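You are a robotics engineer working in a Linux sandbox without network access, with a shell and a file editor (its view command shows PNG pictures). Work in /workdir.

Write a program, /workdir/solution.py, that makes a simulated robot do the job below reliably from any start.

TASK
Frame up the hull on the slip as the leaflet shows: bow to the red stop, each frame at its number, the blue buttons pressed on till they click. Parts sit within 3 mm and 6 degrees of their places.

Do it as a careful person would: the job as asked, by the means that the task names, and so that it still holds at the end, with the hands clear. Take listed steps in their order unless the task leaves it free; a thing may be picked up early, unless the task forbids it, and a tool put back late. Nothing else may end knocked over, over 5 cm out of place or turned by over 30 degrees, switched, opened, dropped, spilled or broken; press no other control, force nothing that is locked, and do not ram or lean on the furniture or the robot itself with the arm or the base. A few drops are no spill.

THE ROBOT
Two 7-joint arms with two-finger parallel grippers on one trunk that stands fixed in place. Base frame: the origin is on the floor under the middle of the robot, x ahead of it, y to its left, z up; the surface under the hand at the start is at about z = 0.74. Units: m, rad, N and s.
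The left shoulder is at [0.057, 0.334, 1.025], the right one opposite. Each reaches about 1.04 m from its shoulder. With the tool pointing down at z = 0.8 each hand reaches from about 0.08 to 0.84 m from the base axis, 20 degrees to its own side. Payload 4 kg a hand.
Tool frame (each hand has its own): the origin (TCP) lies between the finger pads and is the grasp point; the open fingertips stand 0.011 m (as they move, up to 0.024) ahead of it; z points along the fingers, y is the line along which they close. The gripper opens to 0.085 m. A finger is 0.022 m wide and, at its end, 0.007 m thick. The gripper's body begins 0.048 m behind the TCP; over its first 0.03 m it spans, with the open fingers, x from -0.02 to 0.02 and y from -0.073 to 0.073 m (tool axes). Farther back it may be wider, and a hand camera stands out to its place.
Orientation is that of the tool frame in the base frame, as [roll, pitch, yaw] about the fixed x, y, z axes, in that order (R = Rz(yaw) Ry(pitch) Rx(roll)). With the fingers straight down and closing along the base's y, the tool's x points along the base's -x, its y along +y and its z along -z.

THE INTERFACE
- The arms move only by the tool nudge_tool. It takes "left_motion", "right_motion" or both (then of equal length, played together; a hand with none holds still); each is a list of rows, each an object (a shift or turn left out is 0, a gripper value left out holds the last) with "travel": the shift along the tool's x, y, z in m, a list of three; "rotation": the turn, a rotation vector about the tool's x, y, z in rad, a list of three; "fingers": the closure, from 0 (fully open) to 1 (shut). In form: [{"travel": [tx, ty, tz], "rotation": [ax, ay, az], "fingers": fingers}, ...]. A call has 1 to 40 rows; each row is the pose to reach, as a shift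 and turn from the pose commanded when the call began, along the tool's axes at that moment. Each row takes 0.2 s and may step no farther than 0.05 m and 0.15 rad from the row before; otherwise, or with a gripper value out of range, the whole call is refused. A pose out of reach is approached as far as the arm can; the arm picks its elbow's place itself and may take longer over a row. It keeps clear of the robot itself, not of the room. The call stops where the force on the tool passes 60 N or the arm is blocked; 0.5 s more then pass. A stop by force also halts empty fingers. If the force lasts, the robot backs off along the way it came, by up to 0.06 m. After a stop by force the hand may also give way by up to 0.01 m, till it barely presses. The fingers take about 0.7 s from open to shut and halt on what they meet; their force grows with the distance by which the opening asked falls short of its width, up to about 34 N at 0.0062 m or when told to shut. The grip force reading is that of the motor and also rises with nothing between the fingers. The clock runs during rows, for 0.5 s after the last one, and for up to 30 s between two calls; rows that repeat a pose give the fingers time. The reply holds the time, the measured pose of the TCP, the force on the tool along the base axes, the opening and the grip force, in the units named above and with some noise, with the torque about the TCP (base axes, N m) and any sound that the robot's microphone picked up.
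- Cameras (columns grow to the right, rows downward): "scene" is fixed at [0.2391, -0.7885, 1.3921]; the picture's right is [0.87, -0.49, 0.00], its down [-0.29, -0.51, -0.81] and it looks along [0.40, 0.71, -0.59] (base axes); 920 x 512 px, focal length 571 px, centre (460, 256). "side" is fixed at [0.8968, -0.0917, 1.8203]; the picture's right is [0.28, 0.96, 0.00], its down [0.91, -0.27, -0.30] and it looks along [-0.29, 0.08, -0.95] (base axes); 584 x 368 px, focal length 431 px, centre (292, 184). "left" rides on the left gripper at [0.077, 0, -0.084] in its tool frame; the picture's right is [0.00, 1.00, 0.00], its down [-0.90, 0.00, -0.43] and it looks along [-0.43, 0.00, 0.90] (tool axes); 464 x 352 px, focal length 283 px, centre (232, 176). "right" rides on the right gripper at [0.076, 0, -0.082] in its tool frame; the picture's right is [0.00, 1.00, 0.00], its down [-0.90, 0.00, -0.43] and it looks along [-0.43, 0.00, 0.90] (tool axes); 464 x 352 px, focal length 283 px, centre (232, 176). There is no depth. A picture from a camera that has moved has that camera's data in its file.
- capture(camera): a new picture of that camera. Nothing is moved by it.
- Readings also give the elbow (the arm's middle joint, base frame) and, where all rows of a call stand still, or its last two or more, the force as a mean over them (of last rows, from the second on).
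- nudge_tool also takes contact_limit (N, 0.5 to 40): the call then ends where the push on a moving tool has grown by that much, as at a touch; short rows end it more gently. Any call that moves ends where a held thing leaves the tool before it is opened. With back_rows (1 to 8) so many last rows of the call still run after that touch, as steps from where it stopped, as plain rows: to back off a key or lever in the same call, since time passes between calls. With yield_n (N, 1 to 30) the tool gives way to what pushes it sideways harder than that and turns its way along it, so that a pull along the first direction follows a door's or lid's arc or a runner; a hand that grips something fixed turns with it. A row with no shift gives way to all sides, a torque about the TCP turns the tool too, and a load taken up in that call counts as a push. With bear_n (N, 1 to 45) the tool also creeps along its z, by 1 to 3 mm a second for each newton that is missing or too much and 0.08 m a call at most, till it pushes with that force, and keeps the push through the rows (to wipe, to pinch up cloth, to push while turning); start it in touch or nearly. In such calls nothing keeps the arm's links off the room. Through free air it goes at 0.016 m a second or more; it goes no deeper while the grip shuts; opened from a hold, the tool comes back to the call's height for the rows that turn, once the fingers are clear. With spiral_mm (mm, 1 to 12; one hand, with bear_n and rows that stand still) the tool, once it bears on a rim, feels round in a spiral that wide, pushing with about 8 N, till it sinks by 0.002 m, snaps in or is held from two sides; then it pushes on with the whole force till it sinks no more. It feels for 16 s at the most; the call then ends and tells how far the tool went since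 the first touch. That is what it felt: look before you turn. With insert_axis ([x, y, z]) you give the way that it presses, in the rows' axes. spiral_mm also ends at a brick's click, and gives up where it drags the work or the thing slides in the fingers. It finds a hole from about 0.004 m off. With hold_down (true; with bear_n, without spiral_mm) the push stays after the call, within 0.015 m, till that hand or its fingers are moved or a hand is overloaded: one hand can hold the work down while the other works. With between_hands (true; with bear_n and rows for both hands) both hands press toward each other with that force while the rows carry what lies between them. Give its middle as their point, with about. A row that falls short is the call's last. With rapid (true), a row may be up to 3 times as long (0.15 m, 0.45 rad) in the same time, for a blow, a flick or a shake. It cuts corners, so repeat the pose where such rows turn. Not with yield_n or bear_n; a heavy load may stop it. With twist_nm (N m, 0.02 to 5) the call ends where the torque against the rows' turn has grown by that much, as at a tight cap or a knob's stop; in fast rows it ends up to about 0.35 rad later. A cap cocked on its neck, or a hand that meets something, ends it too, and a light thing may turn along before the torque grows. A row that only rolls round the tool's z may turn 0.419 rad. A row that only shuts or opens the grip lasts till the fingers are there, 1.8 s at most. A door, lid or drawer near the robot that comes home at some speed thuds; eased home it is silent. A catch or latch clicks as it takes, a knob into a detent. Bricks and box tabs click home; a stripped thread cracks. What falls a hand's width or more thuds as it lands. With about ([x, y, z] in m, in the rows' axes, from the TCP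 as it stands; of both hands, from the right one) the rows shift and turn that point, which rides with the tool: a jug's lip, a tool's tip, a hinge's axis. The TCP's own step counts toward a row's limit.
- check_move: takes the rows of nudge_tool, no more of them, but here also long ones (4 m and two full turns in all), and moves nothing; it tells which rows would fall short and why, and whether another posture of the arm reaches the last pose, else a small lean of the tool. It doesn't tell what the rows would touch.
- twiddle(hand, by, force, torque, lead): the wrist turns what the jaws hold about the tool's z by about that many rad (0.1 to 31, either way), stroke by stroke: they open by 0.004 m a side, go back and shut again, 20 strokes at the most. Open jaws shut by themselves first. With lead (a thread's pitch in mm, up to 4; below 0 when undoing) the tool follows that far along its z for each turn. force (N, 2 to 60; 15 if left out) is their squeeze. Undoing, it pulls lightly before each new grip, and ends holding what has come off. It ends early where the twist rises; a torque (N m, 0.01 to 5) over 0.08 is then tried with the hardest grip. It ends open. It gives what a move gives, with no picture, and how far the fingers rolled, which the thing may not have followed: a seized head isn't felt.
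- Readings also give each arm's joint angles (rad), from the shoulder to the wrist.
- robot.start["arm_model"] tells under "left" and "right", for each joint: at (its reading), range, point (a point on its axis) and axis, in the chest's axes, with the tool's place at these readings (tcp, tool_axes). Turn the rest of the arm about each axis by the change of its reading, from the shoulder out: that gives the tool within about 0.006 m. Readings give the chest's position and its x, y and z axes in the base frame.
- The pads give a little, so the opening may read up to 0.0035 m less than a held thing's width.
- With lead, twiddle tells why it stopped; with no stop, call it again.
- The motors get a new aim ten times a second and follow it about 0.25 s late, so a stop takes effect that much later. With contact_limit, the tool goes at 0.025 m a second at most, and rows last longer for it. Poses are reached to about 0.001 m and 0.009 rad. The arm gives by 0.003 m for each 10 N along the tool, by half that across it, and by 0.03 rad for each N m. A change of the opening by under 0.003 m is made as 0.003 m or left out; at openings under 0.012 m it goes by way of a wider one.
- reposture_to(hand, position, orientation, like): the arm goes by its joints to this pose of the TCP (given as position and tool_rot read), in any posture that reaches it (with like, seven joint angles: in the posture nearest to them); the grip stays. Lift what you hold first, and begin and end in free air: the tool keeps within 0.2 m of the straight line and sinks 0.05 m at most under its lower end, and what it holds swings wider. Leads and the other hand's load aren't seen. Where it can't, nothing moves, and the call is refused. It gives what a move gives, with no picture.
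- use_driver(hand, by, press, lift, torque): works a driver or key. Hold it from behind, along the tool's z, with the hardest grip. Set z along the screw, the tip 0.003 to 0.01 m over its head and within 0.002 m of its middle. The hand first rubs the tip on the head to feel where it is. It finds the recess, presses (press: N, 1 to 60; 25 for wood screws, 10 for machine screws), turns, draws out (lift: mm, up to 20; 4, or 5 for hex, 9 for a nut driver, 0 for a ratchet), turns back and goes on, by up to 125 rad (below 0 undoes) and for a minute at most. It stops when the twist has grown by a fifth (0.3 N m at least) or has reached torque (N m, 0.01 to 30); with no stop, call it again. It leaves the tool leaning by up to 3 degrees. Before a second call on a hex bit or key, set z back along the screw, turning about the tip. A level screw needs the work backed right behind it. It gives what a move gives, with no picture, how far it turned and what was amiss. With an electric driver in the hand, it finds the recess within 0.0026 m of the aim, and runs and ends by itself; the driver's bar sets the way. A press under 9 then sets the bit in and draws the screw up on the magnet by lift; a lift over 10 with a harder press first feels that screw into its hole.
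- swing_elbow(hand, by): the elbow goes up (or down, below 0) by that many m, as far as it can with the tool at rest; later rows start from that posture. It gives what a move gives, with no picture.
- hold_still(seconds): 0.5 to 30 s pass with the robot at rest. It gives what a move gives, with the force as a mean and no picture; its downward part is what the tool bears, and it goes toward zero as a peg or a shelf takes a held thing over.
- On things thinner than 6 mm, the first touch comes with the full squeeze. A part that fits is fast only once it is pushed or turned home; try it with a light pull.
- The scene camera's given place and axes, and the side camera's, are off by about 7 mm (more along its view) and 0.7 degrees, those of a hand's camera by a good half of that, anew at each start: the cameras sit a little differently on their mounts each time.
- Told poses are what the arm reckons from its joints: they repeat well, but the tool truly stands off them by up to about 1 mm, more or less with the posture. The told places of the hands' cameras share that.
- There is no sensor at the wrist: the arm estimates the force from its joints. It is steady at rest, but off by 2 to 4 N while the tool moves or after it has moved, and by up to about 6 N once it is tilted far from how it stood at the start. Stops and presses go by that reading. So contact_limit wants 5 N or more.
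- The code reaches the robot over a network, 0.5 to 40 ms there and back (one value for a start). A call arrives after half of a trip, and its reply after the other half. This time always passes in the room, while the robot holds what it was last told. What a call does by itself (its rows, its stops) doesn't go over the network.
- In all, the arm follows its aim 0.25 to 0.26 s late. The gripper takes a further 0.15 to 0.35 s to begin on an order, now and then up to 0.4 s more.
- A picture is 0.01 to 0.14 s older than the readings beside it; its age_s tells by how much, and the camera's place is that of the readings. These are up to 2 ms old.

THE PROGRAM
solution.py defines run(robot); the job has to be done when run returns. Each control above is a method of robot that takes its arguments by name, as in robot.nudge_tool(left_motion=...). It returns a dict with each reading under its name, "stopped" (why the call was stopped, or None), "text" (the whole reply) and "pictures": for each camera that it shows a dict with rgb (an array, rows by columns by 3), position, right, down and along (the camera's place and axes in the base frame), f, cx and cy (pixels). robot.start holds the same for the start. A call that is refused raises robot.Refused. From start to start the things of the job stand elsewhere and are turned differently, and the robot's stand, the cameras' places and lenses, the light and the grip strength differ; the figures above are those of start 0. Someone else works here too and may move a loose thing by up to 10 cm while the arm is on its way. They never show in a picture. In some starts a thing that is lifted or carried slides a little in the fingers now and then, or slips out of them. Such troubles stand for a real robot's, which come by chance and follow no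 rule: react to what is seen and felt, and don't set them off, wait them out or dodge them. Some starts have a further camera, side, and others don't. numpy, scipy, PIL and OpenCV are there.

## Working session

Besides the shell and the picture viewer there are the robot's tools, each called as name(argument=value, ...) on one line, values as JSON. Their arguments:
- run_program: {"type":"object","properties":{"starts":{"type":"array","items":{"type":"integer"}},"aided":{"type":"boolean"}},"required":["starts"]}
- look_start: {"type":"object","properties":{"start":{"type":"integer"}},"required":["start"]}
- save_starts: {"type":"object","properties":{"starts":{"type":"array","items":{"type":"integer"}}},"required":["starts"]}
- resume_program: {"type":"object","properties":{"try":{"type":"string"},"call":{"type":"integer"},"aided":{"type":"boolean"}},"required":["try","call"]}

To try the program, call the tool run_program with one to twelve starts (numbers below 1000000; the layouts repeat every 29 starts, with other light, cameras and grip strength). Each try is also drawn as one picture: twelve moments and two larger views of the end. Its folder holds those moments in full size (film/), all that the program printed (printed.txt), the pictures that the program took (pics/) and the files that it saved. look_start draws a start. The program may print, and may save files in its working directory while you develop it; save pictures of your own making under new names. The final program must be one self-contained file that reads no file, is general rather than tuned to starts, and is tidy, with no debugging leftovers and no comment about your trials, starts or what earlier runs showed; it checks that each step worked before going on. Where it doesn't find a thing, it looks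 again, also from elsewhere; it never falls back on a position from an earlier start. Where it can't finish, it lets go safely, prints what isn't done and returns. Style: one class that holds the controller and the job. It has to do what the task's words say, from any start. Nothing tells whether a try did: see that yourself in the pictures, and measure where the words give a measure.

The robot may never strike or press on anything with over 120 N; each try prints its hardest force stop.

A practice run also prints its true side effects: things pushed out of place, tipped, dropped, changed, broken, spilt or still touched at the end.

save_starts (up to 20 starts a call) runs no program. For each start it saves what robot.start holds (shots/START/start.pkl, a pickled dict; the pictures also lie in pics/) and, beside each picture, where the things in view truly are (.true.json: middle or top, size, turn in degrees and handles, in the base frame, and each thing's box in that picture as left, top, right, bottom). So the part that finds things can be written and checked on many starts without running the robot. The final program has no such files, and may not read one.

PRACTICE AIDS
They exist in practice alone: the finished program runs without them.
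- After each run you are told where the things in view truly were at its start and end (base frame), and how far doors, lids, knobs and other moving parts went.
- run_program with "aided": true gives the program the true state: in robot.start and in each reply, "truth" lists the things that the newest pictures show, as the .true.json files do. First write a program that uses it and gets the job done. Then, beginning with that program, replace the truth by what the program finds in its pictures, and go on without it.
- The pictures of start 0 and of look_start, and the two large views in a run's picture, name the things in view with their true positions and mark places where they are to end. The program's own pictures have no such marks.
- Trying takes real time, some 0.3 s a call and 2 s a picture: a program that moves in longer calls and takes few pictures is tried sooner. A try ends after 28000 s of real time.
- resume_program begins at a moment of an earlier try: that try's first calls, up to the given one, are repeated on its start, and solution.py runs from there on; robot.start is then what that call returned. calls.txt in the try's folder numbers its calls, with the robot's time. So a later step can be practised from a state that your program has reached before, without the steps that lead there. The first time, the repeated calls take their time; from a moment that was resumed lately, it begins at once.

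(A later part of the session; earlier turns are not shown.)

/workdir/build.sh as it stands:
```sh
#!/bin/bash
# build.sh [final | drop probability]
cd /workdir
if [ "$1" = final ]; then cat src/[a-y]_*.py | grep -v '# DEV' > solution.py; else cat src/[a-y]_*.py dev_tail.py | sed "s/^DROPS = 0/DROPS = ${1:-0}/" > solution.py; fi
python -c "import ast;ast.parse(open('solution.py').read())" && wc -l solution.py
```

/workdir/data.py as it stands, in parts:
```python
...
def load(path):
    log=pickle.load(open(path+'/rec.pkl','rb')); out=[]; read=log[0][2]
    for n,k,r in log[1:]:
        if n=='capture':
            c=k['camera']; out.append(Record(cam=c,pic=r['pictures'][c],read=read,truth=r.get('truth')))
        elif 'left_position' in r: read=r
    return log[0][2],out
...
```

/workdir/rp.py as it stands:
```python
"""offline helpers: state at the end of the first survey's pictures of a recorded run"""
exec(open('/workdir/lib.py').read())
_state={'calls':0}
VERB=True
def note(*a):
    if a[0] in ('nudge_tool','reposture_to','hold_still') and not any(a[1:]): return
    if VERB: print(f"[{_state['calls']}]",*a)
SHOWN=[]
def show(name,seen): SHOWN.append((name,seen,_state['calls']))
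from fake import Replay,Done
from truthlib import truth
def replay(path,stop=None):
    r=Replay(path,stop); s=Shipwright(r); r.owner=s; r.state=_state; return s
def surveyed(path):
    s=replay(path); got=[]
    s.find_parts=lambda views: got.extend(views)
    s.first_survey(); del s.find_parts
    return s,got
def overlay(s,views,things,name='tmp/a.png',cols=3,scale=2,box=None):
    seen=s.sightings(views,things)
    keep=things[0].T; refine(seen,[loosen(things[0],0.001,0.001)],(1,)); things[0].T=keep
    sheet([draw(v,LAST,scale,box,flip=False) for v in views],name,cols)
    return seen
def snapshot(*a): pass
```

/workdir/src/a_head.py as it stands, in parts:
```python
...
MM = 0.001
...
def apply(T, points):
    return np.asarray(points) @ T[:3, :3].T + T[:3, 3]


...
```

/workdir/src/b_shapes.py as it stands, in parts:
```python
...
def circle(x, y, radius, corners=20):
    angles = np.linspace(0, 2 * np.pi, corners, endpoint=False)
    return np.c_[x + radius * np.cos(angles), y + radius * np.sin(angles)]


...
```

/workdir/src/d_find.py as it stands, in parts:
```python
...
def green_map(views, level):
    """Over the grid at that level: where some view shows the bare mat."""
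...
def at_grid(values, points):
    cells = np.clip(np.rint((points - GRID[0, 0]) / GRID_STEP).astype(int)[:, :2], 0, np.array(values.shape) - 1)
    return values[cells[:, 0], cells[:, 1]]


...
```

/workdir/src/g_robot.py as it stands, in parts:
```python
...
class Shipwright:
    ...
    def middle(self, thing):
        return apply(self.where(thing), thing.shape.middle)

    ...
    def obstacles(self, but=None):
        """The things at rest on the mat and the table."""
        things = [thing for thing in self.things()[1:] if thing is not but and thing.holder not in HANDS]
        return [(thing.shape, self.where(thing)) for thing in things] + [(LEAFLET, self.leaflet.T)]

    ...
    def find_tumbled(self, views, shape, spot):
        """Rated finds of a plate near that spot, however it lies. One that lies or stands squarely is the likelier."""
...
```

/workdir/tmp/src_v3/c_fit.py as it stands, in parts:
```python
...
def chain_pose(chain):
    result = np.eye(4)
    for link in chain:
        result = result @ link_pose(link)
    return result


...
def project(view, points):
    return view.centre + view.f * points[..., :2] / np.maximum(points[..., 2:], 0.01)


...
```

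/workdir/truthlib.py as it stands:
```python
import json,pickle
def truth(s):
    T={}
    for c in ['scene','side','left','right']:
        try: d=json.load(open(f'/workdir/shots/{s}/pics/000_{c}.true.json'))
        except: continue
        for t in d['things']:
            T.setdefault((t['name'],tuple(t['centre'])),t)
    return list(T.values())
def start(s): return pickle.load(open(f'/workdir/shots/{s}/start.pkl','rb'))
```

```bash
cd /workdir && cat src/c_fit.py src/d_find.py
```

```text
# ---------------------------------------------------------------- fitting shapes to pictures

def loosen(node, shift, turn):
    """Makes a node's pose T an unknown, with how far it may be off along (mm) and about (degrees) its own axes."""
    node.expected = node.T.copy()
    node.spread = np.r_[np.broadcast_to(shift, 3) * MM, np.broadcast_to(turn, 3) * DEG]
    return node


def back(link):
    """A link of a chain, taken the other way."""
    return inverse(link) if isinstance(link, np.ndarray) else Record(reverse=link)


def link_pose(link):
    if isinstance(link, np.ndarray):
        return link
    return inverse(link.reverse.T) if hasattr(link, "reverse") else link.T


def chain_pose(chain):
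    result = np.eye(4)
    for link in chain:
        result = result @ link_pose(link)
    return result


def sighting(view, shape, chain, covers=(), keep=None):
    """A shape in a picture. The chain's links lead from the camera to the shape; covers are
    pairs of a shape and its chain that may hide it; keep picks among its edge points."""
    return Record(view=view, shape=shape, chain=chain, covers=covers, keep=keep, support=0.0, evidence=0.0)


def project(view, points):
    return view.centre + view.f * points[..., :2] / np.maximum(points[..., 2:], 0.01)


def sample(image, pixels):
    flat = np.asarray(pixels, np.float32).reshape(-1, 2)
    block = np.resize(flat, (len(flat) // 256 + 1, 256, 2))
    values = cv2.remap(image, block, None, cv2.INTER_LINEAR, borderMode=cv2.BORDER_REPLICATE)
    return values.reshape(-1, *image.shape[2:])[:len(flat)].reshape(pixels.shape[:-1] + image.shape[2:])


def visible_edges(seen):
    """The indices of the edge points that the camera sees."""
    shape, view, T = seen.shape, seen.view, chain_pose(seen.chain)
    points = apply(T, shape.points)
    normals = shape.normals @ T[:3, :3].T
    facing = np.einsum("ij,ikj->ik", -unit(points), normals) > 0
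    pixels = project(view, points)
    printed = shape.shade != 0
    good = np.where(printed, facing[:, 0], np.where(shape.rim_only, facing[:, 0] != facing[:, 1], facing.any(1)))
    good &= (points[:, 2] > 0.03) & (pixels > 3).all(1) & (pixels < view.size - 4).all(1)
    good &= np.linalg.norm(np.cross(unit(points), shape.tangents @ T[:3, :3].T), axis=1) > 0.2
    if seen.keep is not None:
        good &= seen.keep
    index = np.flatnonzero(good)
    lifted = points + 0.3 * MM * np.where(printed[:, None], normals[:, 0], normals.sum(1))
    for cover, chain in ((shape, seen.chain), *seen.covers):
        index = index[~blocked(cover, chain_pose(chain), lifted[index], np.zeros(3))]
    return index


def edge_geometry(seen, index, unknowns):
    """Pixels and normals of edge points, and how far they go along the normals with each unknown."""
    T = chain_pose(seen.chain)
    points, tangents = apply(T, seen.shape.points[index]), seen.shape.tangents[index] @ T[:3, :3].T
    depth = points[:, 2:]
    along = unit(tangents[:, :2] - points[:, :2] * tangents[:, 2:] / depth)
    across = np.c_[along[:, 1], -along[:, 0]]
    pull = seen.view.f / depth * np.c_[across, -(across * points[:, :2]).sum(1) / depth[:, 0]]
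    jacobian = np.zeros((len(index), 6 * len(unknowns)))
    before = np.eye(4)
    for link in seen.chain:
        after = before @ link_pose(link)
        node, frame, sign = (link.reverse, before, -1) if hasattr(link, "reverse") else (link, after, 1)
        for k, candidate in enumerate(unknowns):
            if candidate is node:
                local = pull @ frame[:3, :3]
                jacobian[:, 6 * k:6 * k + 6] += sign * np.c_[local, np.cross(apply(inverse(frame), points), local)]
        before = after
    return project(seen.view, points), across, pull, jacobian


STEP = 0.5


def edge_profiles(seen, unknowns, reach):
    """Across each visible edge point: how much each place within reach (pixels) looks like that edge."""
    index = visible_edges(seen)
    if len(index) == 0:
        return None
    shape, view = seen.shape, seen.view
    pixels, across, pull, jacobian = edge_geometry(seen, index, unknowns)
    steps = np.arange(-reach - 2, reach + 2 + STEP / 2, STEP)
    line = pixels[:, None] + steps[:, None] * across[:, None]
    along = across[:, None, ::-1] * (1, -1)
    colours = sum(sample(view.colour, line + k * along) for k in (-1, 0, 1)) / 3
    change = gaussian_filter1d(colours, 1.3, axis=1, order=1) / STEP
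    slope = np.linalg.norm(change, axis=2)
    strength = slope / (slope + view.contrast)
    peak = (slope > np.roll(slope, 1, 1)) & (slope >= np.roll(slope, -1, 1))
    curve = np.roll(slope, 1, 1) + np.roll(slope, -1, 1) - 2 * slope
    places = steps + STEP * np.clip((np.roll(slope, 1, 1) - np.roll(slope, -1, 1)) / (2 * curve - 1e-9), -0.5, 0.5)
    peak[:, :3] = peak[:, -3:] = False
    normals = shape.normals[index] @ chain_pose(seen.chain)[:3, :3].T
    shade = shape.shade[index, None]
    inward = -np.sign((pull * np.where(shade, normals[:, 1], normals.sum(1))).sum(1))[:, None]
    within = np.maximum(*(sample(view.stuff, line + depth * (inward * across)[:, None]) for depth in (1.3, 2.7)))
    within = within[np.arange(len(index)), :, shape.colour[index]]
    match = np.where(peak & (shade * inward * change[..., 0] >= 0), strength * (0.1 + 0.9 * within), 0)
    crowd = np.bincount(shape.edge[index])[shape.edge[index]]
    weight = shape.emphasis[index] / (1 + crowd / 12) * (1 - 0.9 * sample(view.claimed, pixels))
    return Record(seen=seen, index=index, jacobian=jacobian, places=places, match=match, weight=weight,
                  filled=within[:, len(steps) // 2])


def prior_terms(unknowns):
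    spread = np.concatenate([node.spread for node in unknowns])
    return np.concatenate([offset(node.expected, node.T) for node in unknowns]), spread


def nudge_unknowns(unknowns, step):
    for k, node in enumerate(unknowns):
        node.T = node.T @ pose(step[6 * k:6 * k + 3], step[6 * k + 3:6 * k + 6])


def stacked_profiles(sightings, unknowns, reach):
    found = [p for p in (edge_profiles(seen, unknowns, reach) for seen in sightings) if p]
    if not found:
        return None
    return Record(each=found, **{name: np.concatenate([getattr(p, name) for p in found])
                                 for name in ("jacobian", "places", "match", "filled", "weight")})


def search(sightings, unknowns, reach):
    """Moves the unknowns, within their spread, to where most edges find a match."""
    edges = stacked_profiles(sightings, unknowns, reach)
    if edges is None:
        return
    random = np.random.default_rng(0)
    rows = random.permutation(len(edges.weight))[:500]
    jacobian, match, weight = edges.jacobian[rows], edges.match[rows], edges.weight[rows]
    off, spread = prior_terms(unknowns)
    steps = -off + 1.3 * spread * random.normal(size=(3000, len(spread)))
    steps[0] = 0
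    for blur in np.geomspace(max(reach / 5, 1.0), 0.7, 5):
        soft = np.zeros_like(match)
        for k in range(-int(2.5 * blur / STEP), int(2.5 * blur / STEP) + 1):
            soft = np.maximum(soft, np.roll(match, k, 1) * np.exp(-0.5 * (k * STEP / blur) ** 2))
        soft[:, [0, -1]] = 0
        columns = np.clip(np.rint(steps @ jacobian.T / STEP).astype(int) + match.shape[1] // 2, 0, match.shape[1] - 1)
        score = soft[np.arange(len(rows)), columns] @ weight / weight.sum()
        score -= 0.002 * (((off + steps) / spread) ** 2).sum(1)
        best = steps[np.argsort(-score)[:40]]
        scatter = np.linalg.inv(jacobian.T @ jacobian / len(rows) / (0.6 * blur) ** 2 + np.diag(9 / spread ** 2))
        steps = np.vstack([best, np.repeat(best, 40, 0) + random.normal(size=(1600, len(spread))) @ np.linalg.cholesky(scatter).T])
    nudge_unknowns(unknowns, best[0])


def refine(sightings, unknowns, widths=(1.5, 1.0, 0.7, 0.6)):
    """Robust least squares on the nearest matches. Returns the share of edges that agree among those
    that fix the first unknown's place in its weakest direction: a mere line leaves one direction open."""
    for width in widths:
        edges = stacked_profiles(sightings, unknowns, 4)
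        if edges is None:
            return 0.0
        off, spread = prior_terms(unknowns)
        step, rows = np.zeros(len(spread)), np.arange(len(edges.weight))
        for _ in range(4):
            miss = edges.places - (edges.jacobian @ step)[:, None]
            closeness = edges.match * np.exp(-0.5 * (miss / width) ** 2)
            nearest = closeness.argmax(1)
            weight = edges.weight * closeness[rows, nearest] / 0.3 ** 2
            information = edges.jacobian.T @ (weight[:, None] * edges.jacobian) + np.diag(spread ** -2.0)
            step = np.linalg.solve(information, edges.jacobian.T @ (weight * edges.places[rows, nearest]) - off / spread ** 2)
        nudge_unknowns(unknowns, step)
    agree = (edges.match * np.exp(-0.5 * miss ** 2)).max(1) - 0.5 * (1 - edges.filled)
    first = 0
    for one in edges.each:
        part = slice(first, first + len(one.index))
        one.agree, one.miss, first = agree[part], miss[rows, nearest][part], part.stop
        one.seen.support, one.seen.evidence = one.agree @ one.weight, one.weight.sum()
    global LAST; LAST = edges.each  # DEV
    shifts = edges.jacobian[:, :3]
    whole, agreed = (shifts.T @ (weight[:, None] * shifts) for weight in (edges.weight, edges.weight * agree))
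    return np.linalg.eigvals(np.linalg.solve(whole + 1e-4 * np.trace(whole) * np.eye(3), agreed)).real.min()


def support(sightings):
    """The share of these sightings' edges that agreed at the last fit; too few edges count for less."""
    return sum(seen.support for seen in sightings) / max(sum(seen.evidence for seen in sightings), 12)


def ramp(values, low, high):
    return np.clip((values - low) / (high - low), 0, 1)


def make_view(picture):
    """A picture, with how much each pixel looks like wood, blue or red plastic, and the green mat."""
    rgb = np.asarray(picture["rgb"], np.float32)
    logs = np.log(cv2.GaussianBlur(rgb, (0, 0), 0.5) + 8)
    red, blue = logs[..., 0] - logs[..., 1], logs[..., 2] - logs[..., 1]
    dark = 0.8 * ramp(-logs[..., 1], -np.log(72), -np.log(52))
    wood = ramp(red - blue + 0.1 * ramp(rgb[..., 0], 235, 255), 0.08, 0.22) * ramp(red, -0.25, -0.1)
    plastic = ramp(blue - red, 0.18, 0.32) * ramp(blue, 0.05, 0.15)
    stuff = [np.maximum(wood, dark * ramp(red, -0.22, -0.08)), np.maximum(plastic, dark * ramp(blue - red, -0.55, -0.3)),
             ramp(red + blue, 0.1, 0.3), np.ones_like(red)]
    return Record(rgb=rgb, colour=cv2.cvtColor(rgb, cv2.COLOR_RGB2YCrCb) * np.float32([1, 1.5, 1.5]), blue=plastic,
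                  stuff=np.dstack(stuff), mat=ramp(-red, 0.1, 0.2) * ramp(-blue, 0.03, 0.1), contrast=5.0,
                  claimed=np.zeros_like(red), hidden=np.zeros(red.shape, np.uint8),
                  f=picture["f"], size=np.array(rgb.shape[1::-1]), centre=np.array([picture["cx"], picture["cy"]]) - 0.5,
                  told=pose_from_axes(picture["position"], picture["right"], picture["down"], picture["along"]))

# ---------------------------------------------------------------- finding shapes in pictures

CELL = 2 * MM
SECTORS = 16


def edge_pixels(view):
    """The picture's edge pixels, with their normals and strengths."""
    smooth = cv2.GaussianBlur(view.colour, (0, 0), 0.7)
    dx, dy = (cv2.Sobel(smooth, cv2.CV_32F, *order) for order in ((1, 0), (0, 1)))
    rows, columns = np.nonzero(cv2.Canny(dx.astype(np.int16), dy.astype(np.int16), 16, 32, L2gradient=True))
    xx, xy, yy = (cv2.GaussianBlur((a * b).sum(2), (0, 0), 1.0)[rows, columns] for a, b in ((dx, dx), (dx, dy), (dy, dy)))
    angle = np.arctan2(2 * xy, xx - yy) / 2
    slope = np.sqrt((dx ** 2 + dy ** 2).sum(2))[rows, columns] / 8
    return np.c_[columns, rows].astype(float), np.c_[np.cos(angle), np.sin(angle)], slope / (slope + view.contrast)


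def on_level(view, pixels, level):
    """Where the rays of these pixels meet the level plane at that height."""
    camera = inverse(chain_pose(view.chain))
    rays = np.c_[(pixels - view.centre) / view.f, np.ones(len(pixels))] @ camera[:3, :3].T
    return camera[:2, 3] + rays[:, :2] * (level - camera[2, 3]) / np.minimum(rays[:, 2:], -1e-6)


def claim(view, known):
    """Marks the edges of known things in the view, so that they count little for anything else."""
    view.claimed = np.zeros_like(view.claimed)
    for seen in known:
        pixels, across, _, _ = edge_geometry(seen, visible_edges(seen), [])
        along = across[:, ::-1] * (3, -3)
        strokes = np.rint(np.stack([pixels - along, pixels + along], 1)).astype(np.int32)
        cv2.polylines(view.claimed, strokes, False, 1, 2)


def unexplained(view):
    """The edge pixels that are neither on the hand nor claimed, both ways round."""
    pixels, normals, strength = edge_pixels(view)
    free = (view.claimed + view.hidden)[pixels[:, 1].astype(int), pixels[:, 0].astype(int)] == 0
    return np.tile(pixels[free], (2, 1)), np.vstack([normals[free], -normals[free]]), np.tile(strength[free], 2)


def edge_maps(views, edges, colour, level, corner, size):
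    """Over a grid at that level, for each outward direction: the views' mean evidence of a rim of that colour."""
    total, count = np.zeros((SECTORS, *size), np.float32), np.zeros(size, np.float32)
    cells = np.stack([*np.indices(size), np.zeros(size)], -1) * CELL + (*corner, level)
    for view, (pixels, normals, strength) in zip(views, edges):
        inner, outer = (sample(view.stuff, pixels + side * normals)[:, colour] for side in (-1.5, 1.5))
        value = strength * inner * (1 - 0.35 * outer * (colour != ANY))
        place = on_level(view, pixels, level)
        along = on_level(view, pixels + normals[:, ::-1] * (1, -1), level) - place
        sector = (heading(along.T) - np.pi / 2) * SECTORS / (2 * np.pi)
        cell = np.rint((place - corner) / CELL).astype(int)
        good = (value > 0.1) & (cell >= 0).all(1) & (cell < size).all(1)
        maps = np.zeros_like(total)
        for nearest in (np.floor(sector[good]), np.ceil(sector[good])):
            np.maximum.at(maps, (nearest.astype(int) % SECTORS, *cell[good].T), value[good])
        total += [np.maximum(layer, 0.75 * cv2.dilate(layer, None)) for layer in maps]
        seen_at = project(view, apply(chain_pose(view.chain), cells)).astype(np.float32)
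        count += cv2.remap(1 - view.hidden, seen_at, None, cv2.INTER_NEAREST)
    return (250 * total / np.maximum(count, np.maximum(total.max(0), 1))).astype(np.uint16)


def rim_points(shape, rest):
    """Points on the level edges of a shape resting so: place, outward heading and colour."""
    points, normals = apply(rest, shape.points), shape.normals @ rest[:3, :3].T
    level = np.abs(shape.tangents @ rest[2, :3]) < 0.1
    outward = normals.sum(1)
    upper = (outward[:, 2] > 0.3) & ~blocked(shape, rest, points + 0.3 * MM * outward, Z)
    lower = points[:, 2] < points[:, 2].min() + 0.5 * MM
    good = level & (shape.shade == 0) & (upper | lower & (points[:, 2].max() > points[:, 2].min() + 10 * MM))
    heights = np.round(points[:, 2] / MM)
    good &= [np.sum(good & (heights == height)) > 0.12 * good.sum() for height in heights]
    index = np.flatnonzero(good)
    index = index[np.linspace(0, len(index) - 1, min(len(index), 64)).astype(int)]
    return points[index, :2], heights[index] * MM, heading(outward[index].T), shape.colour[index]


def propose(views, edges, shape, rest, low, high, count):
    """The likeliest poses of a shape that rests so, shifted and turned about the vertical, with its origin in a box."""
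    places, heights, headings, colours = rim_points(shape, rest)
    reach, length = np.linalg.norm(places, axis=1).max(), np.ptp(places[:, 0])
    margin = int(reach / CELL) + 2
    size = np.ceil((high - low) / CELL).astype(int)
    maps = {key: edge_maps(views, edges, *key, low - margin * CELL, size + 2 * margin) for key in set(zip(colours, heights))}
    best, best_yaw = np.zeros(size, np.uint16), np.zeros(size)
    half_turn = any(np.allclose((rest @ twin @ inverse(rest))[2, :3], Z) for twin in shape.twins[1:])
    for yaw in np.arange(0, np.pi if half_turn else 2 * np.pi, min(1.5 * CELL / reach, 0.15)):
        cells = np.rint(places @ pose(turn=yaw * Z)[:2, :2].T / CELL).astype(int) + margin
        sectors = np.rint((headings + yaw) * SECTORS / (2 * np.pi)).astype(int) % SECTORS
        score = np.zeros(size, np.uint16)
        for (i, j), sector, key in zip(cells, sectors, zip(colours, heights)):
            score += maps[key][sector, i:i + size[0], j:j + size[1]]
        along = np.rint(0.7 * length * np.array([np.cos(yaw), np.sin(yaw)]) / CELL).astype(int)
        score -= np.minimum(score, np.maximum(np.roll(score, along, (0, 1)), np.roll(score, -along, (0, 1))) // 3)
        best_yaw[score > best] = yaw
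        np.maximum(best, score, out=best)
    found = []
    while len(found) < count and best.max() > 0.15 * 250 * len(places):
        cell = np.array(np.unravel_index(best.argmax(), size))
        found.append(pose((*(low + cell * CELL), 0), best_yaw[tuple(cell)] * Z) @ rest)
        spot = cv2.boxPoints((cell[::-1].tolist(), (10, max(reach / CELL, 10)), -best_yaw[tuple(cell)] / DEG))
        cv2.fillConvexPoly(best, np.rint(spot).astype(np.int32), 0)
    return found


VOXEL = 4 * MM
BEARINGS = unit(np.array([way for way in itertools.product(range(-2, 3), repeat=3)
                          if way > (0, 0, 0) and np.abs(way).max() == 2]))


def wooden_edges(view):
    """A map that names the wooden edge near each pixel; and of each edge, its strength and the bearings it may have."""
    pixels, normals, strength = unexplained(view)
    value = strength * sample(view.stuff, pixels - 1.5 * normals)[:, WOOD]
    order = np.argsort(value)[np.count_nonzero(value < 0.15):]
    pixels, normals, value = pixels[order], normals[order], value[order]
    names = np.zeros(view.size[::-1], np.float32)
    names[pixels[:, 1].astype(int), pixels[:, 0].astype(int)] = np.arange(len(order)) + 1
    planes = unit(np.c_[normals, ((view.centre - pixels) * normals).sum(1) / view.f])
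    bearings = ramp(-np.abs(planes @ chain_pose(view.chain)[:3, :3] @ BEARINGS.T), -0.4, -0.18)
    return cv2.dilate(names, None), np.r_[0, value], np.vstack([0 * bearings[:1], value[:, None] * bearings])


def edge_volume(views, corner, size):
    """Over a block of voxels, for each bearing: how well the views agree on a wooden edge there, from 0 to 6."""
    edges, volume = [wooden_edges(view) for view in views], np.zeros((*size, len(BEARINGS)), np.float32)
    layer = np.stack([*np.indices(2 * size[:2]), np.zeros(2 * size[:2])], -1)
    for height in range(2 * size[2]):
        places = corner + (layer + height * Z - 0.5) * VOXEL / 2
        pixels = [project(view, apply(chain_pose(view.chain), places)).astype(np.float32) for view in views]
        hits = [cv2.remap(names, at, None, cv2.INTER_NEAREST).astype(int) for (names, _, _), at in zip(edges, pixels)]
        i, j = np.nonzero(sum(value[hit] for (_, value, _), hit in zip(edges, hits)) > 1)
        agreed = sum(bearings[hit[i, j]] for (_, _, bearings), hit in zip(edges, hits))
        np.maximum.at(volume, (i // 2, j // 2, height // 2), agreed)
    volume = np.rint(6 * ramp(volume, 1, 0.6 * max(len(views), 3))).astype(np.uint8)
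    volume = np.maximum(volume, maximum_filter(volume, (3, 3, 3, 1)) * 3 // 4)
    return np.ascontiguousarray(volume.transpose(3, 2, 0, 1))


def tumbled(views, shape, low, high, count):
    """The likeliest poses of a shape that may have come to rest anyhow, with its middle in a box."""
    points = shape.points - shape.middle
    index = np.flatnonzero((shape.shade == 0) & (np.abs(points - points.mean(0)).max(1) > 0))
    index = index[np.linspace(0, len(index) - 1, 42).astype(int)]
    points, tangents = points[index], shape.tangents[index]
    length, width = np.abs(points[:, 0]).max(), np.linalg.norm(points[:, 1:], axis=1).max()
    margin, size = int(shape.radius / VOXEL) + 2, np.ceil((high - low) / VOXEL).astype(int)
    volume = edge_volume(views, low - margin * VOXEL * (X + Y), size + (2 * margin, 2 * margin, 0))
    step, steepest = 2 * VOXEL / length, np.arcsin(min((high - low)[2] / 2.4 / length, 1))
    best, height, turns = np.zeros(size[:2], np.uint8), np.zeros(size[:2]), np.zeros((*size[:2], 3))
    angles = np.arange(0, 2 * np.pi, min(2 * VOXEL / width, np.pi / 6))
    pitches = step * np.arange(-(steepest // step), steepest // step + 1)
    for turn in Rotation.from_euler("xyz", list(itertools.product(angles, pitches, np.arange(0, 2 * np.pi, step)))):
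        cells = np.rint(turn.apply(points) / VOXEL).astype(int)
        sunk, room = cells[:, 2].min(), size[2] - np.ptp(cells[:, 2])
        if room > 0:
            score = np.zeros((room, *size[:2]), np.uint8)
            bearings = np.abs(turn.apply(tangents) @ BEARINGS.T).argmax(1).tolist()
            for (i, j, k), bearing in zip((cells + (margin, margin, -sunk)).tolist(), bearings):
                score += volume[bearing, k:k + room, i:i + size[0], j:j + size[1]]
            better = score.max(0) > best
            if better.any():
                best[better], height[better], turns[better] = score.max(0)[better], score.argmax(0)[better] - sunk, turn.as_rotvec()
    poses, ends = [], points[::6] + shape.middle
    for i, j in np.transpose(np.unravel_index(np.argsort(255 - best, axis=None), best.shape)):
        middle = low + VOXEL * np.array([i, j, height[i, j]])
        T = pose(middle, turns[i, j]) @ pose(-shape.middle)
        close = [known for known in poses if np.linalg.norm(apply(known, shape.middle) - middle) < 0.03]
        apart_by = [np.abs(apply(T, ends) - apply(known @ twin, ends)).max() for known in close for twin in shape.twins]
        if len(close) < count / 4 and min(apart_by, default=1) > 0.016:
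            poses.append(T)
        if len(poses) == count:
            break
    return poses


def hand_mask(view, covers):
    """1 where the camera's own hand hides the scene."""
    mask = np.zeros(view.size[::-1], np.uint8)
    for shape, chain in covers:
        for solid in shape.solids[:-1]:
            corners = apply(chain_pose(chain), solid.corners)
            pixels = project(view, corners[corners[:, 2] > 0.015])
            cv2.fillConvexPoly(mask, cv2.convexHull(np.rint(pixels).astype(np.int32)), 1)
    return cv2.dilate(mask, None, iterations=2)


def blobs(view, colour, level, width):
    """The places of the blobs in a view's map of a colour that are about that wide at that level."""
    mask = ((colour > 0.5) & (view.hidden == 0)).astype(np.uint8)
    _, _, stats, middles = cv2.connectedComponentsWithStats(cv2.morphologyEx(mask, cv2.MORPH_OPEN, np.ones((3, 3))))
    places = np.c_[on_level(view, middles[1:], level), np.full(len(middles) - 1, level)]
    widths = np.sqrt(stats[1:, cv2.CC_STAT_AREA]) * apply(chain_pose(view.chain), places)[:, 2] / view.f
    return places[(widths > 0.55 * width) & (widths < 1.6 * width)]


def blue_spots(view, level):
    return blobs(view, view.blue, level, 2 * BUTTON_RADIUS * MM)


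def darkness_of_end(view, T, height):
    """How squarely the view faces that end of a button, and how much darker its middle is than its rim."""
    face = chain_pose(view.chain) @ T @ pose(height * Z)
    facing = -np.sign(height - BUTTON.middle[2]) * face[:3, 2] @ unit(face[:3, 3])
    ring = np.c_[circle(0, 0, MM), np.zeros(20)]
    ring = ring[ring @ T[2, :3] > -0.3 * MM]
    middle, rim = (np.median(sample(view.rgb, project(view, apply(face, radius * ring)))[:, 2]) for radius in (2, 6))
    return facing, 1 - (middle + 5) / (rim + 5)


GRID_STEP = 4 * MM
GRID = np.stack(np.meshgrid(np.arange(0.1, 1.0, GRID_STEP), np.arange(-0.9, 0.9, GRID_STEP), 0, indexing="ij"), -1)[:, :, 0]


def green_map(views, level):
    """Over the grid at that level: where some view shows the bare mat."""
    green = np.zeros(GRID.shape[:2], np.float32)
    for view in views:
        pixels = project(view, apply(chain_pose(view.chain), GRID + level * Z)).astype(np.float32)
        green = np.maximum(green, cv2.remap(view.mat * (1 - view.hidden), pixels, None, cv2.INTER_LINEAR))
    return (green > 0.6).astype(np.uint8)


def at_grid(values, points):
    cells = np.clip(np.rint((points - GRID[0, 0]) / GRID_STEP).astype(int)[:, :2], 0, np.array(values.shape) - 1)
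    return values[cells[:, 0], cells[:, 1]]


def footprint(bodies):
    """Over the grid: where these bodies are."""
    covered = np.zeros(GRID.shape[:2], np.uint8)
    for shape, T in bodies:
        cells = np.rint((apply(T, shape.corners) - GRID[0, 0])[:, 1::-1] / GRID_STEP).astype(np.int32)
        cv2.fillConvexPoly(covered, cv2.convexHull(np.ascontiguousarray(cells)), 1)
    return covered


def middle_of_mat(views, level):
    """The middle of the largest green patch, or None."""
    green = cv2.morphologyEx(green_map(views, level), cv2.MORPH_OPEN, np.ones((4, 4)))
    labels = cv2.connectedComponents(cv2.dilate(green, None, iterations=6))[1] * green
    if np.count_nonzero(labels) < 3000:
        return None
    inner = GRID[labels == np.bincount(labels[labels > 0]).argmax()]
    return np.percentile(inner, (0.5, 99.5), axis=0).mean(0) + level * Z


def leaflet_pose(views, T):
    """The pose near this one at which the views show most white just inside the page's outline, and least outside."""
    def outline(inset):
        length, half = PAGE_SIZE / (1, 2) - inset
        corners = np.c_[rectangle(inset, length, -half, half), np.zeros(4)] * MM
        return apply(PAGE, np.linspace(corners, np.roll(corners, 1, axis=0), 16, endpoint=False).reshape(-1, 3))

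    steps = np.array(list(itertools.product(np.linspace(-0.1, 0.1, 11), np.linspace(-0.2, 0.2, 17), np.linspace(-0.35, 0.35, 11))))
    for span, inset in ((1, 20), (0.2, 8), (0.06, 4)):
        poses, score = np.array([T @ pose((x, y, 0), yaw * Z) for x, y, yaw in span * steps]), -np.abs(steps).sum(1)
        points = np.array([[apply(one, rim) for one in poses] for rim in (outline(inset), outline(-inset))])
        for view in views:
            pixels = project(view, apply(chain_pose(view.chain), points))
            white = sample(ramp(view.rgb.min(2) / (view.rgb.max(2) + 1), 0.62, 0.78) * ramp(view.rgb[..., 1], 70, 110), pixels)
            score += ((white[0] - white[1]) * ((pixels > 0) & (pixels < view.size)).all((0, 3))).sum(1)
        T = poses[score.argmax()]
    return T
```

```bash
cd /workdir && cat snap.py t25.py lg.sh t27.py; ls runs 2>/dev/null | tail -20; ls
```

```text
exec(open('/workdir/rp.py').read())
class R:
    class Refused(Exception): pass
def views_at(s,log,idx):
    out=[]
    for j in idx:
        r=dict(log[j][2]); r['pictures']={c:{**p,'rgb':cv2.imdecode(p['rgb'],1)} for c,p in r['pictures'].items()}
        s.reading=[l[2] for l in log[:j] if 'left_position' in l[2]][-1]
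        s.robot.capture=lambda camera,r=r: r
        out.append(s.look(log[j][1]['camera']))
    return out
def load(run,call):
    log=pickle.load(open(f'runs/{run}/rec.pkl','rb')); st=pickle.load(open(f'runs/{run}/snap_{call:04d}.pkl','rb'))
    r=R(); r.start=log[0][2]; s=Shipwright(r)
    for p,(T,h,se,near,tried) in zip(s.parts,st['parts']): p.T,p.holder,p.seated,p.near,p.tried=T,h,se,near,tried
    s.slip.T,s.mat.T,s.bare=st['slip'],st['mat'],st['bare']
    for h,T in st['mounts'].items(): s.mounts[h].T=T; s.mounts[h].expected=T
    s.leaflet.T=st.get('leaflet',s.mat.T@pose((0.232,0.011,-0.008),0.15*Z) if '192' in run else s.mat.T@pose((0.216,-0.009,-0.008),0.15*Z))
    idx=[j for j in range(call+1) if log[j][0]=='capture'][-st['views']:]
    return s,s.parts[st['part']],views_at(s,log,idx),st['spot'],log
exec(open('snap.py').read())
VERB=False
ims=[]
for a in sys.argv[1:]:
    run,call=a.split(':'); s,part,views,spot,log=load(run,int(call)); t=time.time()
    s.bare |= green_map(views, s.level)
    found=sorted(s.find_tumbled(views,part.shape,spot),key=lambda o:-o[0])
    print(a,part.name,len(views),f'{time.time()-t:.0f}s',np.round([f[0] for f in found[:6]],2),flush=True)
    part.T=found[0][1].T; t=time.time()
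    tk=s.takes(part,s.where(part),part.rescues); t1=time.time()-t
    dr=None if any(k.risk<RISKY for k in tk) else s.plan_drag(part,not tk)
    print('    ',s.middle(part),part.T[2,:3],'takes',len(tk),np.round(sorted(k.risk for k in tk)[:3],1),f'{t1:.0f}s','drag',dr and (dr[0],dr[1][:3,3],dr[2]),f'{time.time()-t:.0f}s',flush=True)
    s.fit(views,part,0.01,0.01,3,0.01,0.01); v=max(s.seen,key=lambda x:x.support).view
    c=project(v,apply(chain_pose(v.chain),s.middle(part))).astype(int); x0=int(np.clip(c[0]-100,0,264)); y0=int(np.clip(c[1]-75,0,202))
    ims.append(draw(v,LAST,2,(x0,y0,x0+200,y0+150),False))
while len(ims)%4: ims.append(ims[0]*0)
cv2.imwrite('tmp/a_%s.png'%sys.argv[1][9:12],np.vstack([np.hstack(ims[i:i+4]) for i in range(0,len(ims),4)]))
#!/bin/bash
# lg.sh run : the unusual lines of a run's log
awk '/=====/{go=1} go||/Traceback|Error/' runs/$1/printed.txt | grep -vE "aimed|lowered|pinched|close look|observe|in hand|identify|tumbled|seated .* 0.[4-9][0-9] [01]\.|^ *(END)?$|\] (slip|mat|ends|pressed|leaflet|split) |changed by as much|=====.*cost [01]\.|snap$" | awk '/found/ && !/\[ ?-?[01]\.[0-9 ]+ +-?[01]\.[0-9 ]+ +-?[01]\.[0-9 ]+\]$/ && !/not found/ && !/button/ {next} {print}' | cut -c1-${2:-130}
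import pickle,sys,numpy as np
np.set_printoptions(suppress=True,precision=3,linewidth=200)
log=pickle.load(open(f'runs/{sys.argv[1]}/rec.pkl','rb'))
for i in range(int(sys.argv[2]),int(sys.argv[3])+1):
    n,kw,r=log[i]
    if n in('capture','hold_still'): continue
    h=kw.get('hand') or [k[:-7] for k in kw if k.endswith('_motion')][0]
    print(i,n[:5],h,np.array(kw.get('position',[])),'->',r.get(h+'_position'),r.get(h+'_tool_rot'),r.get(h+'_contact_force'),r.get(h+'_finger_gap'),'elb',r.get(h+'_elbow'),(r.get('stopped') or r.get('refused') or '')[:30])
012_start7
012_start9
013_start22
013_start5
014_start114
014_start151
014_start38
014_start76
015_start38
016_start38
017_start105
017_start145
017_start180
017_start67
018_start180
019_start192
019_start203
020_start230
020_start241
020_start252
ba.py
btn.py
build.sh
cal.py
cal8.pkl
cal8.py
data.py
dev_tail.py
explib.py
fake.py
lg.sh
lib.py
meas.py
pics
plan_all.py
rec.py
resid.py
rp.py
rpics.py
runs
sheet.py
shots
snap.py
solution.py
src
start0
strip.py
t1.py
t10.py
t11.py
t12.py
t13.py
t14.py
t15.py
t16.py
t17.py
t18.py
t19.py
t2.py
t20.py
t21.py
t22.py
t23.py
t24.py
t25.py
t26.py
t27.py
t3.py
t4.py
t5.py
t6.py
t7.py
t8.py
t9.py
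tmp
truthlib.py
```

```bash
cd /workdir && cp -r src tmp/src_v4 && ./build.sh && ls shots/27 shots/27/pics; python -c "
import json
d=json.load(open('shots/27/pics/000_scene.true.json'))
print(type(d)); 
for t in (d if isinstance(d,list) else d.get('things',d)): print(t)
" | cut -c1-220 | head -30; grep -n "stopped\|force" runs/020_start230/printed.txt | head -20
```

```text
2222 solution.py
shots/27:
pics
start.pkl

shots/27/pics:
000_left.json
000_left.png
000_left.true.json
000_right.json
000_right.png
000_right.true.json
000_scene.json
000_scene.png
000_scene.true.json
000_side.json
000_side.png
000_side.true.json
<class 'dict'>
{'name': 'building slip', 'centre': [0.587, 0.065, 0.763], 'size': [0.38, 0.09, 0.03], 'yaw': -90.0, 'tilt': 0, 'foot_top_z': [0.748, 0.778], 'box': [448, 215, 578, 336]}
{'name': 'keel', 'centre': [0.479, 0.062, 0.785], 'size': [0.34, 0.004, 0.075], 'yaw': -90.0, 'tilt': 0, 'foot_top_z': [0.748, 0.823], 'box': [430, 195, 523, 279]}
{'name': 'hull frame', 'centre': [0.453, 0.414, 0.773], 'size': [0.004, 0.072, 0.05], 'yaw': -90.0, 'tilt': 0, 'foot_top_z': [0.748, 0.798], 'box': [540, 157, 564, 178]}
{'name': 'hull frame', 'centre': [0.577, 0.371, 0.773], 'size': [0.004, 0.084, 0.05], 'yaw': -90.0, 'tilt': 0, 'foot_top_z': [0.748, 0.798], 'box': [569, 182, 599, 205]}
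{'name': 'hull frame', 'centre': [0.453, 0.328, 0.773], 'size': [0.004, 0.092, 0.05], 'yaw': -90.0, 'tilt': 0, 'foot_top_z': [0.748, 0.798], 'box': [520, 170, 550, 195]}
{'name': 'hull frame', 'centre': [0.577, 0.457, 0.773], 'size': [0.004, 0.1, 0.05], 'yaw': -90.0, 'tilt': 0, 'foot_top_z': [0.748, 0.798], 'box': [583, 165, 618, 191]}
{'name': 'hull frame', 'centre': [0.577, 0.328, 0.773], 'size': [0.004, 0.096, 0.05], 'yaw': -90.0, 'tilt': 0, 'foot_top_z': [0.748, 0.798], 'box': [559, 189, 593, 215]}
{'name': 'hull frame', 'centre': [0.453, 0.371, 0.773], 'size': [0.004, 0.088, 0.05], 'yaw': -90.0, 'tilt': 0, 'foot_top_z': [0.748, 0.798], 'box': [529, 163, 558, 186]}
{'name': 'hull frame', 'centre': [0.577, 0.414, 0.773], 'size': [0.004, 0.078, 0.05], 'yaw': -90.0, 'tilt': 0, 'foot_top_z': [0.748, 0.798], 'box': [578, 175, 606, 196]}
{'name': 'hull frame', 'centre': [0.453, 0.457, 0.773], 'size': [0.004, 0.062, 0.05], 'yaw': -90.0, 'tilt': 0, 'foot_top_z': [0.748, 0.798], 'box': [550, 151, 570, 170]}
{'name': 'stringer', 'centre': [0.355, 0.023, 0.748], 'size': [0.256, 0.004, 0.016], 'yaw': -89.0, 'tilt': 0, 'foot_top_z': [0.74, 0.755], 'box': [392, 207, 463, 268]}
{'name': 'stringer', 'centre': [0.439, 0.07, 0.756], 'size': [0.256, 0.004, 0.016], 'yaw': -90.0, 'tilt': 0, 'foot_top_z': [0.748, 0.763], 'box': [432, 209, 501, 271]}
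{'name': 'aft deck', 'centre': [0.473, -0.253, 0.765], 'size': [0.161, 0.102, 0.019], 'yaw': -90.0, 'tilt': 0, 'foot_top_z': [0.756, 0.775], 'box': [333, 298, 421, 375]}
{'name': 'fore deck', 'centre': [0.636, -0.326, 0.763], 'size': [0.175, 0.098, 0.019], 'yaw': -170.0, 'tilt': 8, 'foot_top_z': [0.74, 0.787], 'box': [373, 382, 470, 463]}
{'name': 'deck button', 'centre': [0.357, -0.179, 0.748], 'size': [0.017, 0.017, 0.015], 'yaw': -93.0, 'tilt': 87, 'foot_top_z': [0.737, 0.76], 'box': [364, 280, 374, 289]}
{'name': 'deck button', 'centre': [0.375, -0.316, 0.755], 'size': [0.017, 0.017, 0.015], 'yaw': -160.0, 'tilt': 0, 'foot_top_z': [0.748, 0.763], 'box': [319, 321, 329, 332]}
37:[112] nudge_tool stopped in row 7 (left hand): the force on the tool changed by as much as was asked; the commanded pose now lies on the row's line, as far along as the tool got 
132:[404] nudge_tool stopped in row 10 (left hand): the force on the tool changed by as much as was asked; the commanded pose now lies on the row's line, as far along as the tool got 
139:[424] nudge_tool stopped in row 10 (left hand): the force on the tool changed by as much as was asked; the commanded pose now lies on the row's line, as far along as the tool got 
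146:[444] nudge_tool stopped in row 11 (left hand): the force on the tool changed by as much as was asked; the commanded pose now lies on the row's line, as far along as the tool got 
150:[451] nudge_tool stopped in row 8 (left hand): the force on the tool changed by as much as was asked; the commanded pose now lies on the row's line, as far along as the tool got 
155:[473] nudge_tool stopped in row 8 (left hand): the force on the tool changed by as much as was asked; the commanded pose now lies on the row's line, as far along as the tool got 
160:[495] nudge_tool stopped in row 9 (left hand): the force on the tool changed by as much as was asked; the commanded pose now lies on the row's line, as far along as the tool got 
167:[513] nudge_tool stopped in row 6 (left hand): the held thing left the tool; the commanded pose is now the measured one 
196:[628] reposture_to stopped (left hand): the held thing left the tool; the commanded pose is now the measured one thud
197:fit_in frame 6: the left arm was stopped on its way
209:[670] reposture_to stopped (left hand): the force on the tool passed its limit at 66 N (the readings are from after the stop); the commanded pose is now the measured one 
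210:fit_in frame 6: the left arm was stopped on its way
221:[710] reposture_to stopped (left hand): the force on the tool passed its limit at 64 N (the readings are from after the stop); the commanded pose is now the measured one 
222:fit_in frame 6: the left arm was stopped on its way
```

```bash
cd /workdir && python -c "
import cv2,numpy as np,glob
ims=[cv2.imread(glob.glob(f'shots/{k}/pics/*scene.png')[0]) for k in (27,9,20,3)]
ims=[cv2.resize(i,(800,445)) for i in ims]
cv2.imwrite('tmp/a.png',np.vstack([np.hstack(ims[:2]),np.hstack(ims[2:])]))"
```

```text
(no output)
```

View /workdir/tmp/a.png

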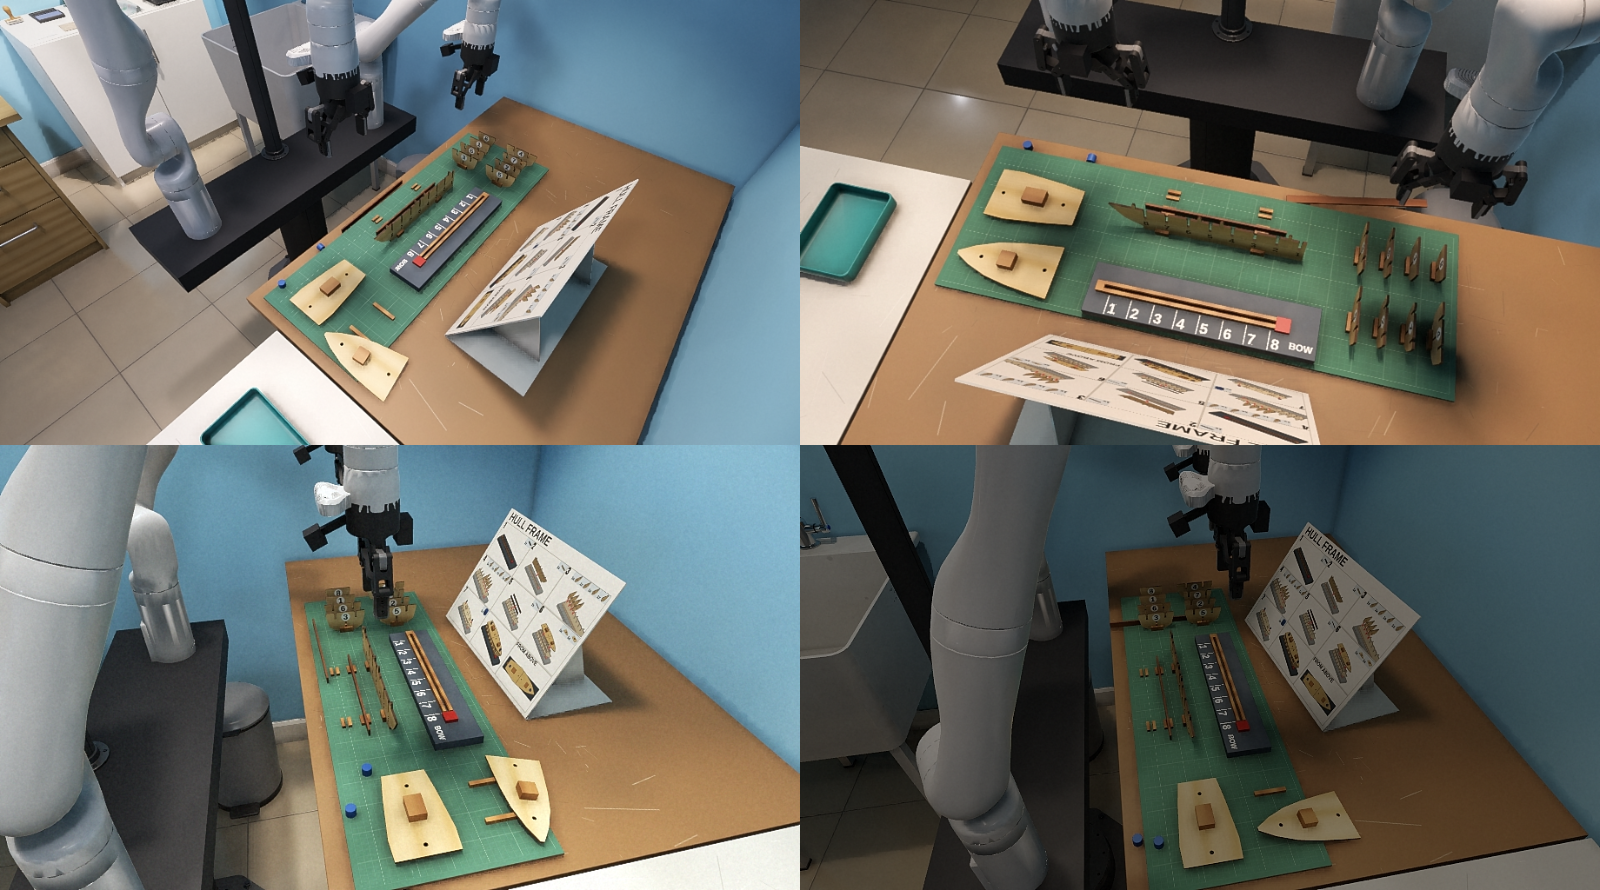

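```bash
cd /workdir && cat rp.py | head -40; python - <<'E'
import json,numpy as np,pickle,cv2
np.set_printoptions(suppress=True,precision=3)
for k,pts in ((27,[(505,98),(735,186),(248,300),(548,168),(483,131)]),(20,[(286,117),(528,102),(305,157)]),(3,[(306,108),(545,88),(322,152)])):
    st=pickle.load(open(f'shots/{k}/start.pkl','rb')); p=st['pictures']['scene']; h,w=np.asarray(p['rgb']).shape[:2]
    for u,v in pts:
        u*=w/800; v*=h/445
        r=np.array(p['right'])*(u-p['cx'])/p['f']+np.array(p['down'])*(v-p['cy'])/p['f']+np.array(p['along']); o=np.array(p['position'])
        print(k,(o+r*(0.74-o[2])/r[2]))
E
python t27.py 020_start230 664 672;  python t27.py 020_start230 706 712; grep -n "\] mat" runs/020_start230/printed.txt
```

```text
"""offline helpers: state at the end of the first survey's pictures of a recorded run"""
exec(open('/workdir/lib.py').read())
_state={'calls':0}
VERB=True
def note(*a):
    if a[0] in ('nudge_tool','reposture_to','hold_still') and not any(a[1:]): return
    if VERB: print(f"[{_state['calls']}]",*a)
SHOWN=[]
def show(name,seen): SHOWN.append((name,seen,_state['calls']))
from fake import Replay,Done
from truthlib import truth
def replay(path,stop=None):
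    r=Replay(path,stop); s=Shipwright(r); r.owner=s; r.state=_state; return s
def surveyed(path):
    s=replay(path); got=[]
    s.find_parts=lambda views: got.extend(views)
    s.first_survey(); del s.find_parts
    return s,got
def overlay(s,views,things,name='tmp/a.png',cols=3,scale=2,box=None):
    seen=s.sightings(views,things)
    keep=things[0].T; refine(seen,[loosen(things[0],0.001,0.001)],(1,)); things[0].T=keep
    sheet([draw(v,LAST,scale,box,flip=False) for v in views],name,cols)
    return seen
def snapshot(*a): pass
27 [0.335 0.758 0.74 ]
27 [1.115 0.767 0.74 ]
27 [ 0.335 -0.409  0.74 ]
27 [0.65  0.481 0.74 ]
27 [0.388 0.519 0.74 ]
20 [0.361 0.829 0.74 ]
20 [1.151 0.761 0.74 ]
20 [0.391 0.538 0.74 ]
3 [0.224 0.703 0.74 ]
3 [1.056 0.704 0.74 ]
3 [0.262 0.433 0.74 ]
666 repos right [ 0.495 -0.378  1.018] -> [0.4956, -0.3774, 1.0186] [-3.139, -0.002, -1.567] [-0.6, 1.4, -0.1] 0.0847 elb [0.197, -0.345, 1.4222] 
669 repos right [ 0.36 -0.56  1.02] -> [0.36, -0.5597, 1.02] [3.138, -0.003, 0.0] [1.3, 1.1, 0.8] 0.0847 elb [0.1201, -0.3859, 1.4378] 
670 repos left [0.332 0.813 0.957] -> [0.3924, 0.7296, 0.9822] [3.117, -0.075, 1.59] [1.1, 0.4, 0.9] 0.0852 elb [0.1881, 0.4852, 1.3949] stopped (left hand): the force
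671 repos left [0.36 0.56 1.02] -> [0.3599, 0.5602, 1.0202] [-3.141, -0.004, 0.003] [0.5, 0.9, 0.5] 0.0852 elb [0.121, 0.385, 1.437] 
672 repos left [0.332 0.633 0.957] -> [0.3317, 0.6326, 0.9575] [3.136, 0.112, 2.089] [0.6, 1.3, 0.1] 0.0852 elb [0.144, 0.447, 1.42] 
706 repos right [ 0.495 -0.378  1.018] -> [0.4954, -0.3781, 1.0179] [-3.138, 0.002, -1.568] [-0.4, 1.5, 1.2] 0.0847 elb [0.1961, -0.3491, 1.4231] 
709 repos right [ 0.36 -0.56  1.02] -> [0.3602, -0.5596, 1.0198] [3.138, -0.002, -0.005] [1.2, 0.7, 0.6] 0.0847 elb [0.1201, -0.3861, 1.438] 
710 repos left [0.332 0.813 0.957] -> [0.3898, 0.7302, 0.9818] [3.122, -0.071, 1.578] [0.5, -0.4, 0.8] 0.0852 elb [0.1869, 0.4851, 1.3939] stopped (left hand): the force
711 repos left [0.36 0.56 1.02] -> [0.3596, 0.5601, 1.0195] [-3.14, 0.0, 0.0] [0.2, 0.8, 0.2] 0.0852 elb [0.1219, 0.385, 1.4372] 
712 repos left [0.332 0.633 0.957] -> [0.3323, 0.6333, 0.9575] [3.135, 0.117, 2.091] [-0.3, 0.0, 0.6] 0.0852 elb [0.144, 0.448, 1.4201] 
5:[44] mat 0.75 [0.515 0.065 0.748] [-0.    -0.     0.016]
```

```bash
cd /workdir && cat > t28.py <<'E'
exec(open('snap.py').read())
VERB=False
ims=[]
for a in sys.argv[1:]:
    run,call=a.split(':'); s,part,views,spot,log=load(run,int(call))
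    s.bare |= green_map(views, s.level)
    found=sorted(s.find_tumbled(views,part.shape,spot),key=lambda o:-o[0]); part.T=found[0][1].T
    pickle.dump((part.T,s.bare),open(f'tmp/found_{run}_{call}.pkl','wb'))
    w=apply(part.T,part.shape.wire); print(a,part.name,found[0][0],s.middle(part),(w[:,2].min()-s.level)*1e3,(w[:,2].max()-s.level)*1e3)
    k=2.0; c=s.middle(part); n=200
    P=np.stack(np.meshgrid((np.arange(2*n)-n)/k*MM+c[0],(np.arange(2*n)-n)/k*MM+c[1],0,indexing='ij'),-1)[:,:,0]
    im=np.dstack([at_grid(s.bare,P.reshape(-1,3)).reshape(2*n,2*n)*90]*3).astype('u1')
    for sh,T in s.obstacles():
        for q in apply(T,sh.wire): cv2.circle(im,(int((q[1]-c[1])/MM*k+n),int((q[0]-c[0])/MM*k+n)),1,(0,0,255) if T is part.T or np.allclose(T,part.T) else (0,255,255),-1)
    v=views[len(views)//2]; cc=project(v,apply(chain_pose(v.chain),c)).astype(int); x0=int(np.clip(cc[0]-80,0,304)); y0=int(np.clip(cc[1]-80,0,192))
    ims.append(np.vstack([im,cv2.resize((255*(v.rgb[y0:y0+160,x0:x0+160,::-1]/255)**0.75).astype('u1'),(400,400),interpolation=cv2.INTER_CUBIC)]))
cv2.imwrite('tmp/a.png',np.hstack(ims))
E
OMP_NUM_THREADS=1 python t28.py 020_start230:389 020_start230:570 020_start241:245 019_start203:307
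```

```text
020_start230:389 frame 5 0.7709581952251848 [0.585 0.281 0.761] 0.5746830821995452 28.40583929400131
020_start230:570 frame 6 0.49800762894826295 [0.448 0.137 0.766] 11.649132895093949 22.933238340839047
020_start241:245 frame 4 0.6778639111472844 [0.546 0.368 0.76 ] 1.6630472546033115 21.007181330512047
019_start203:307 frame 4 0.8178695246605187 [0.764 0.24  0.744] -6.3168610085573285 -1.6536201963001096
```

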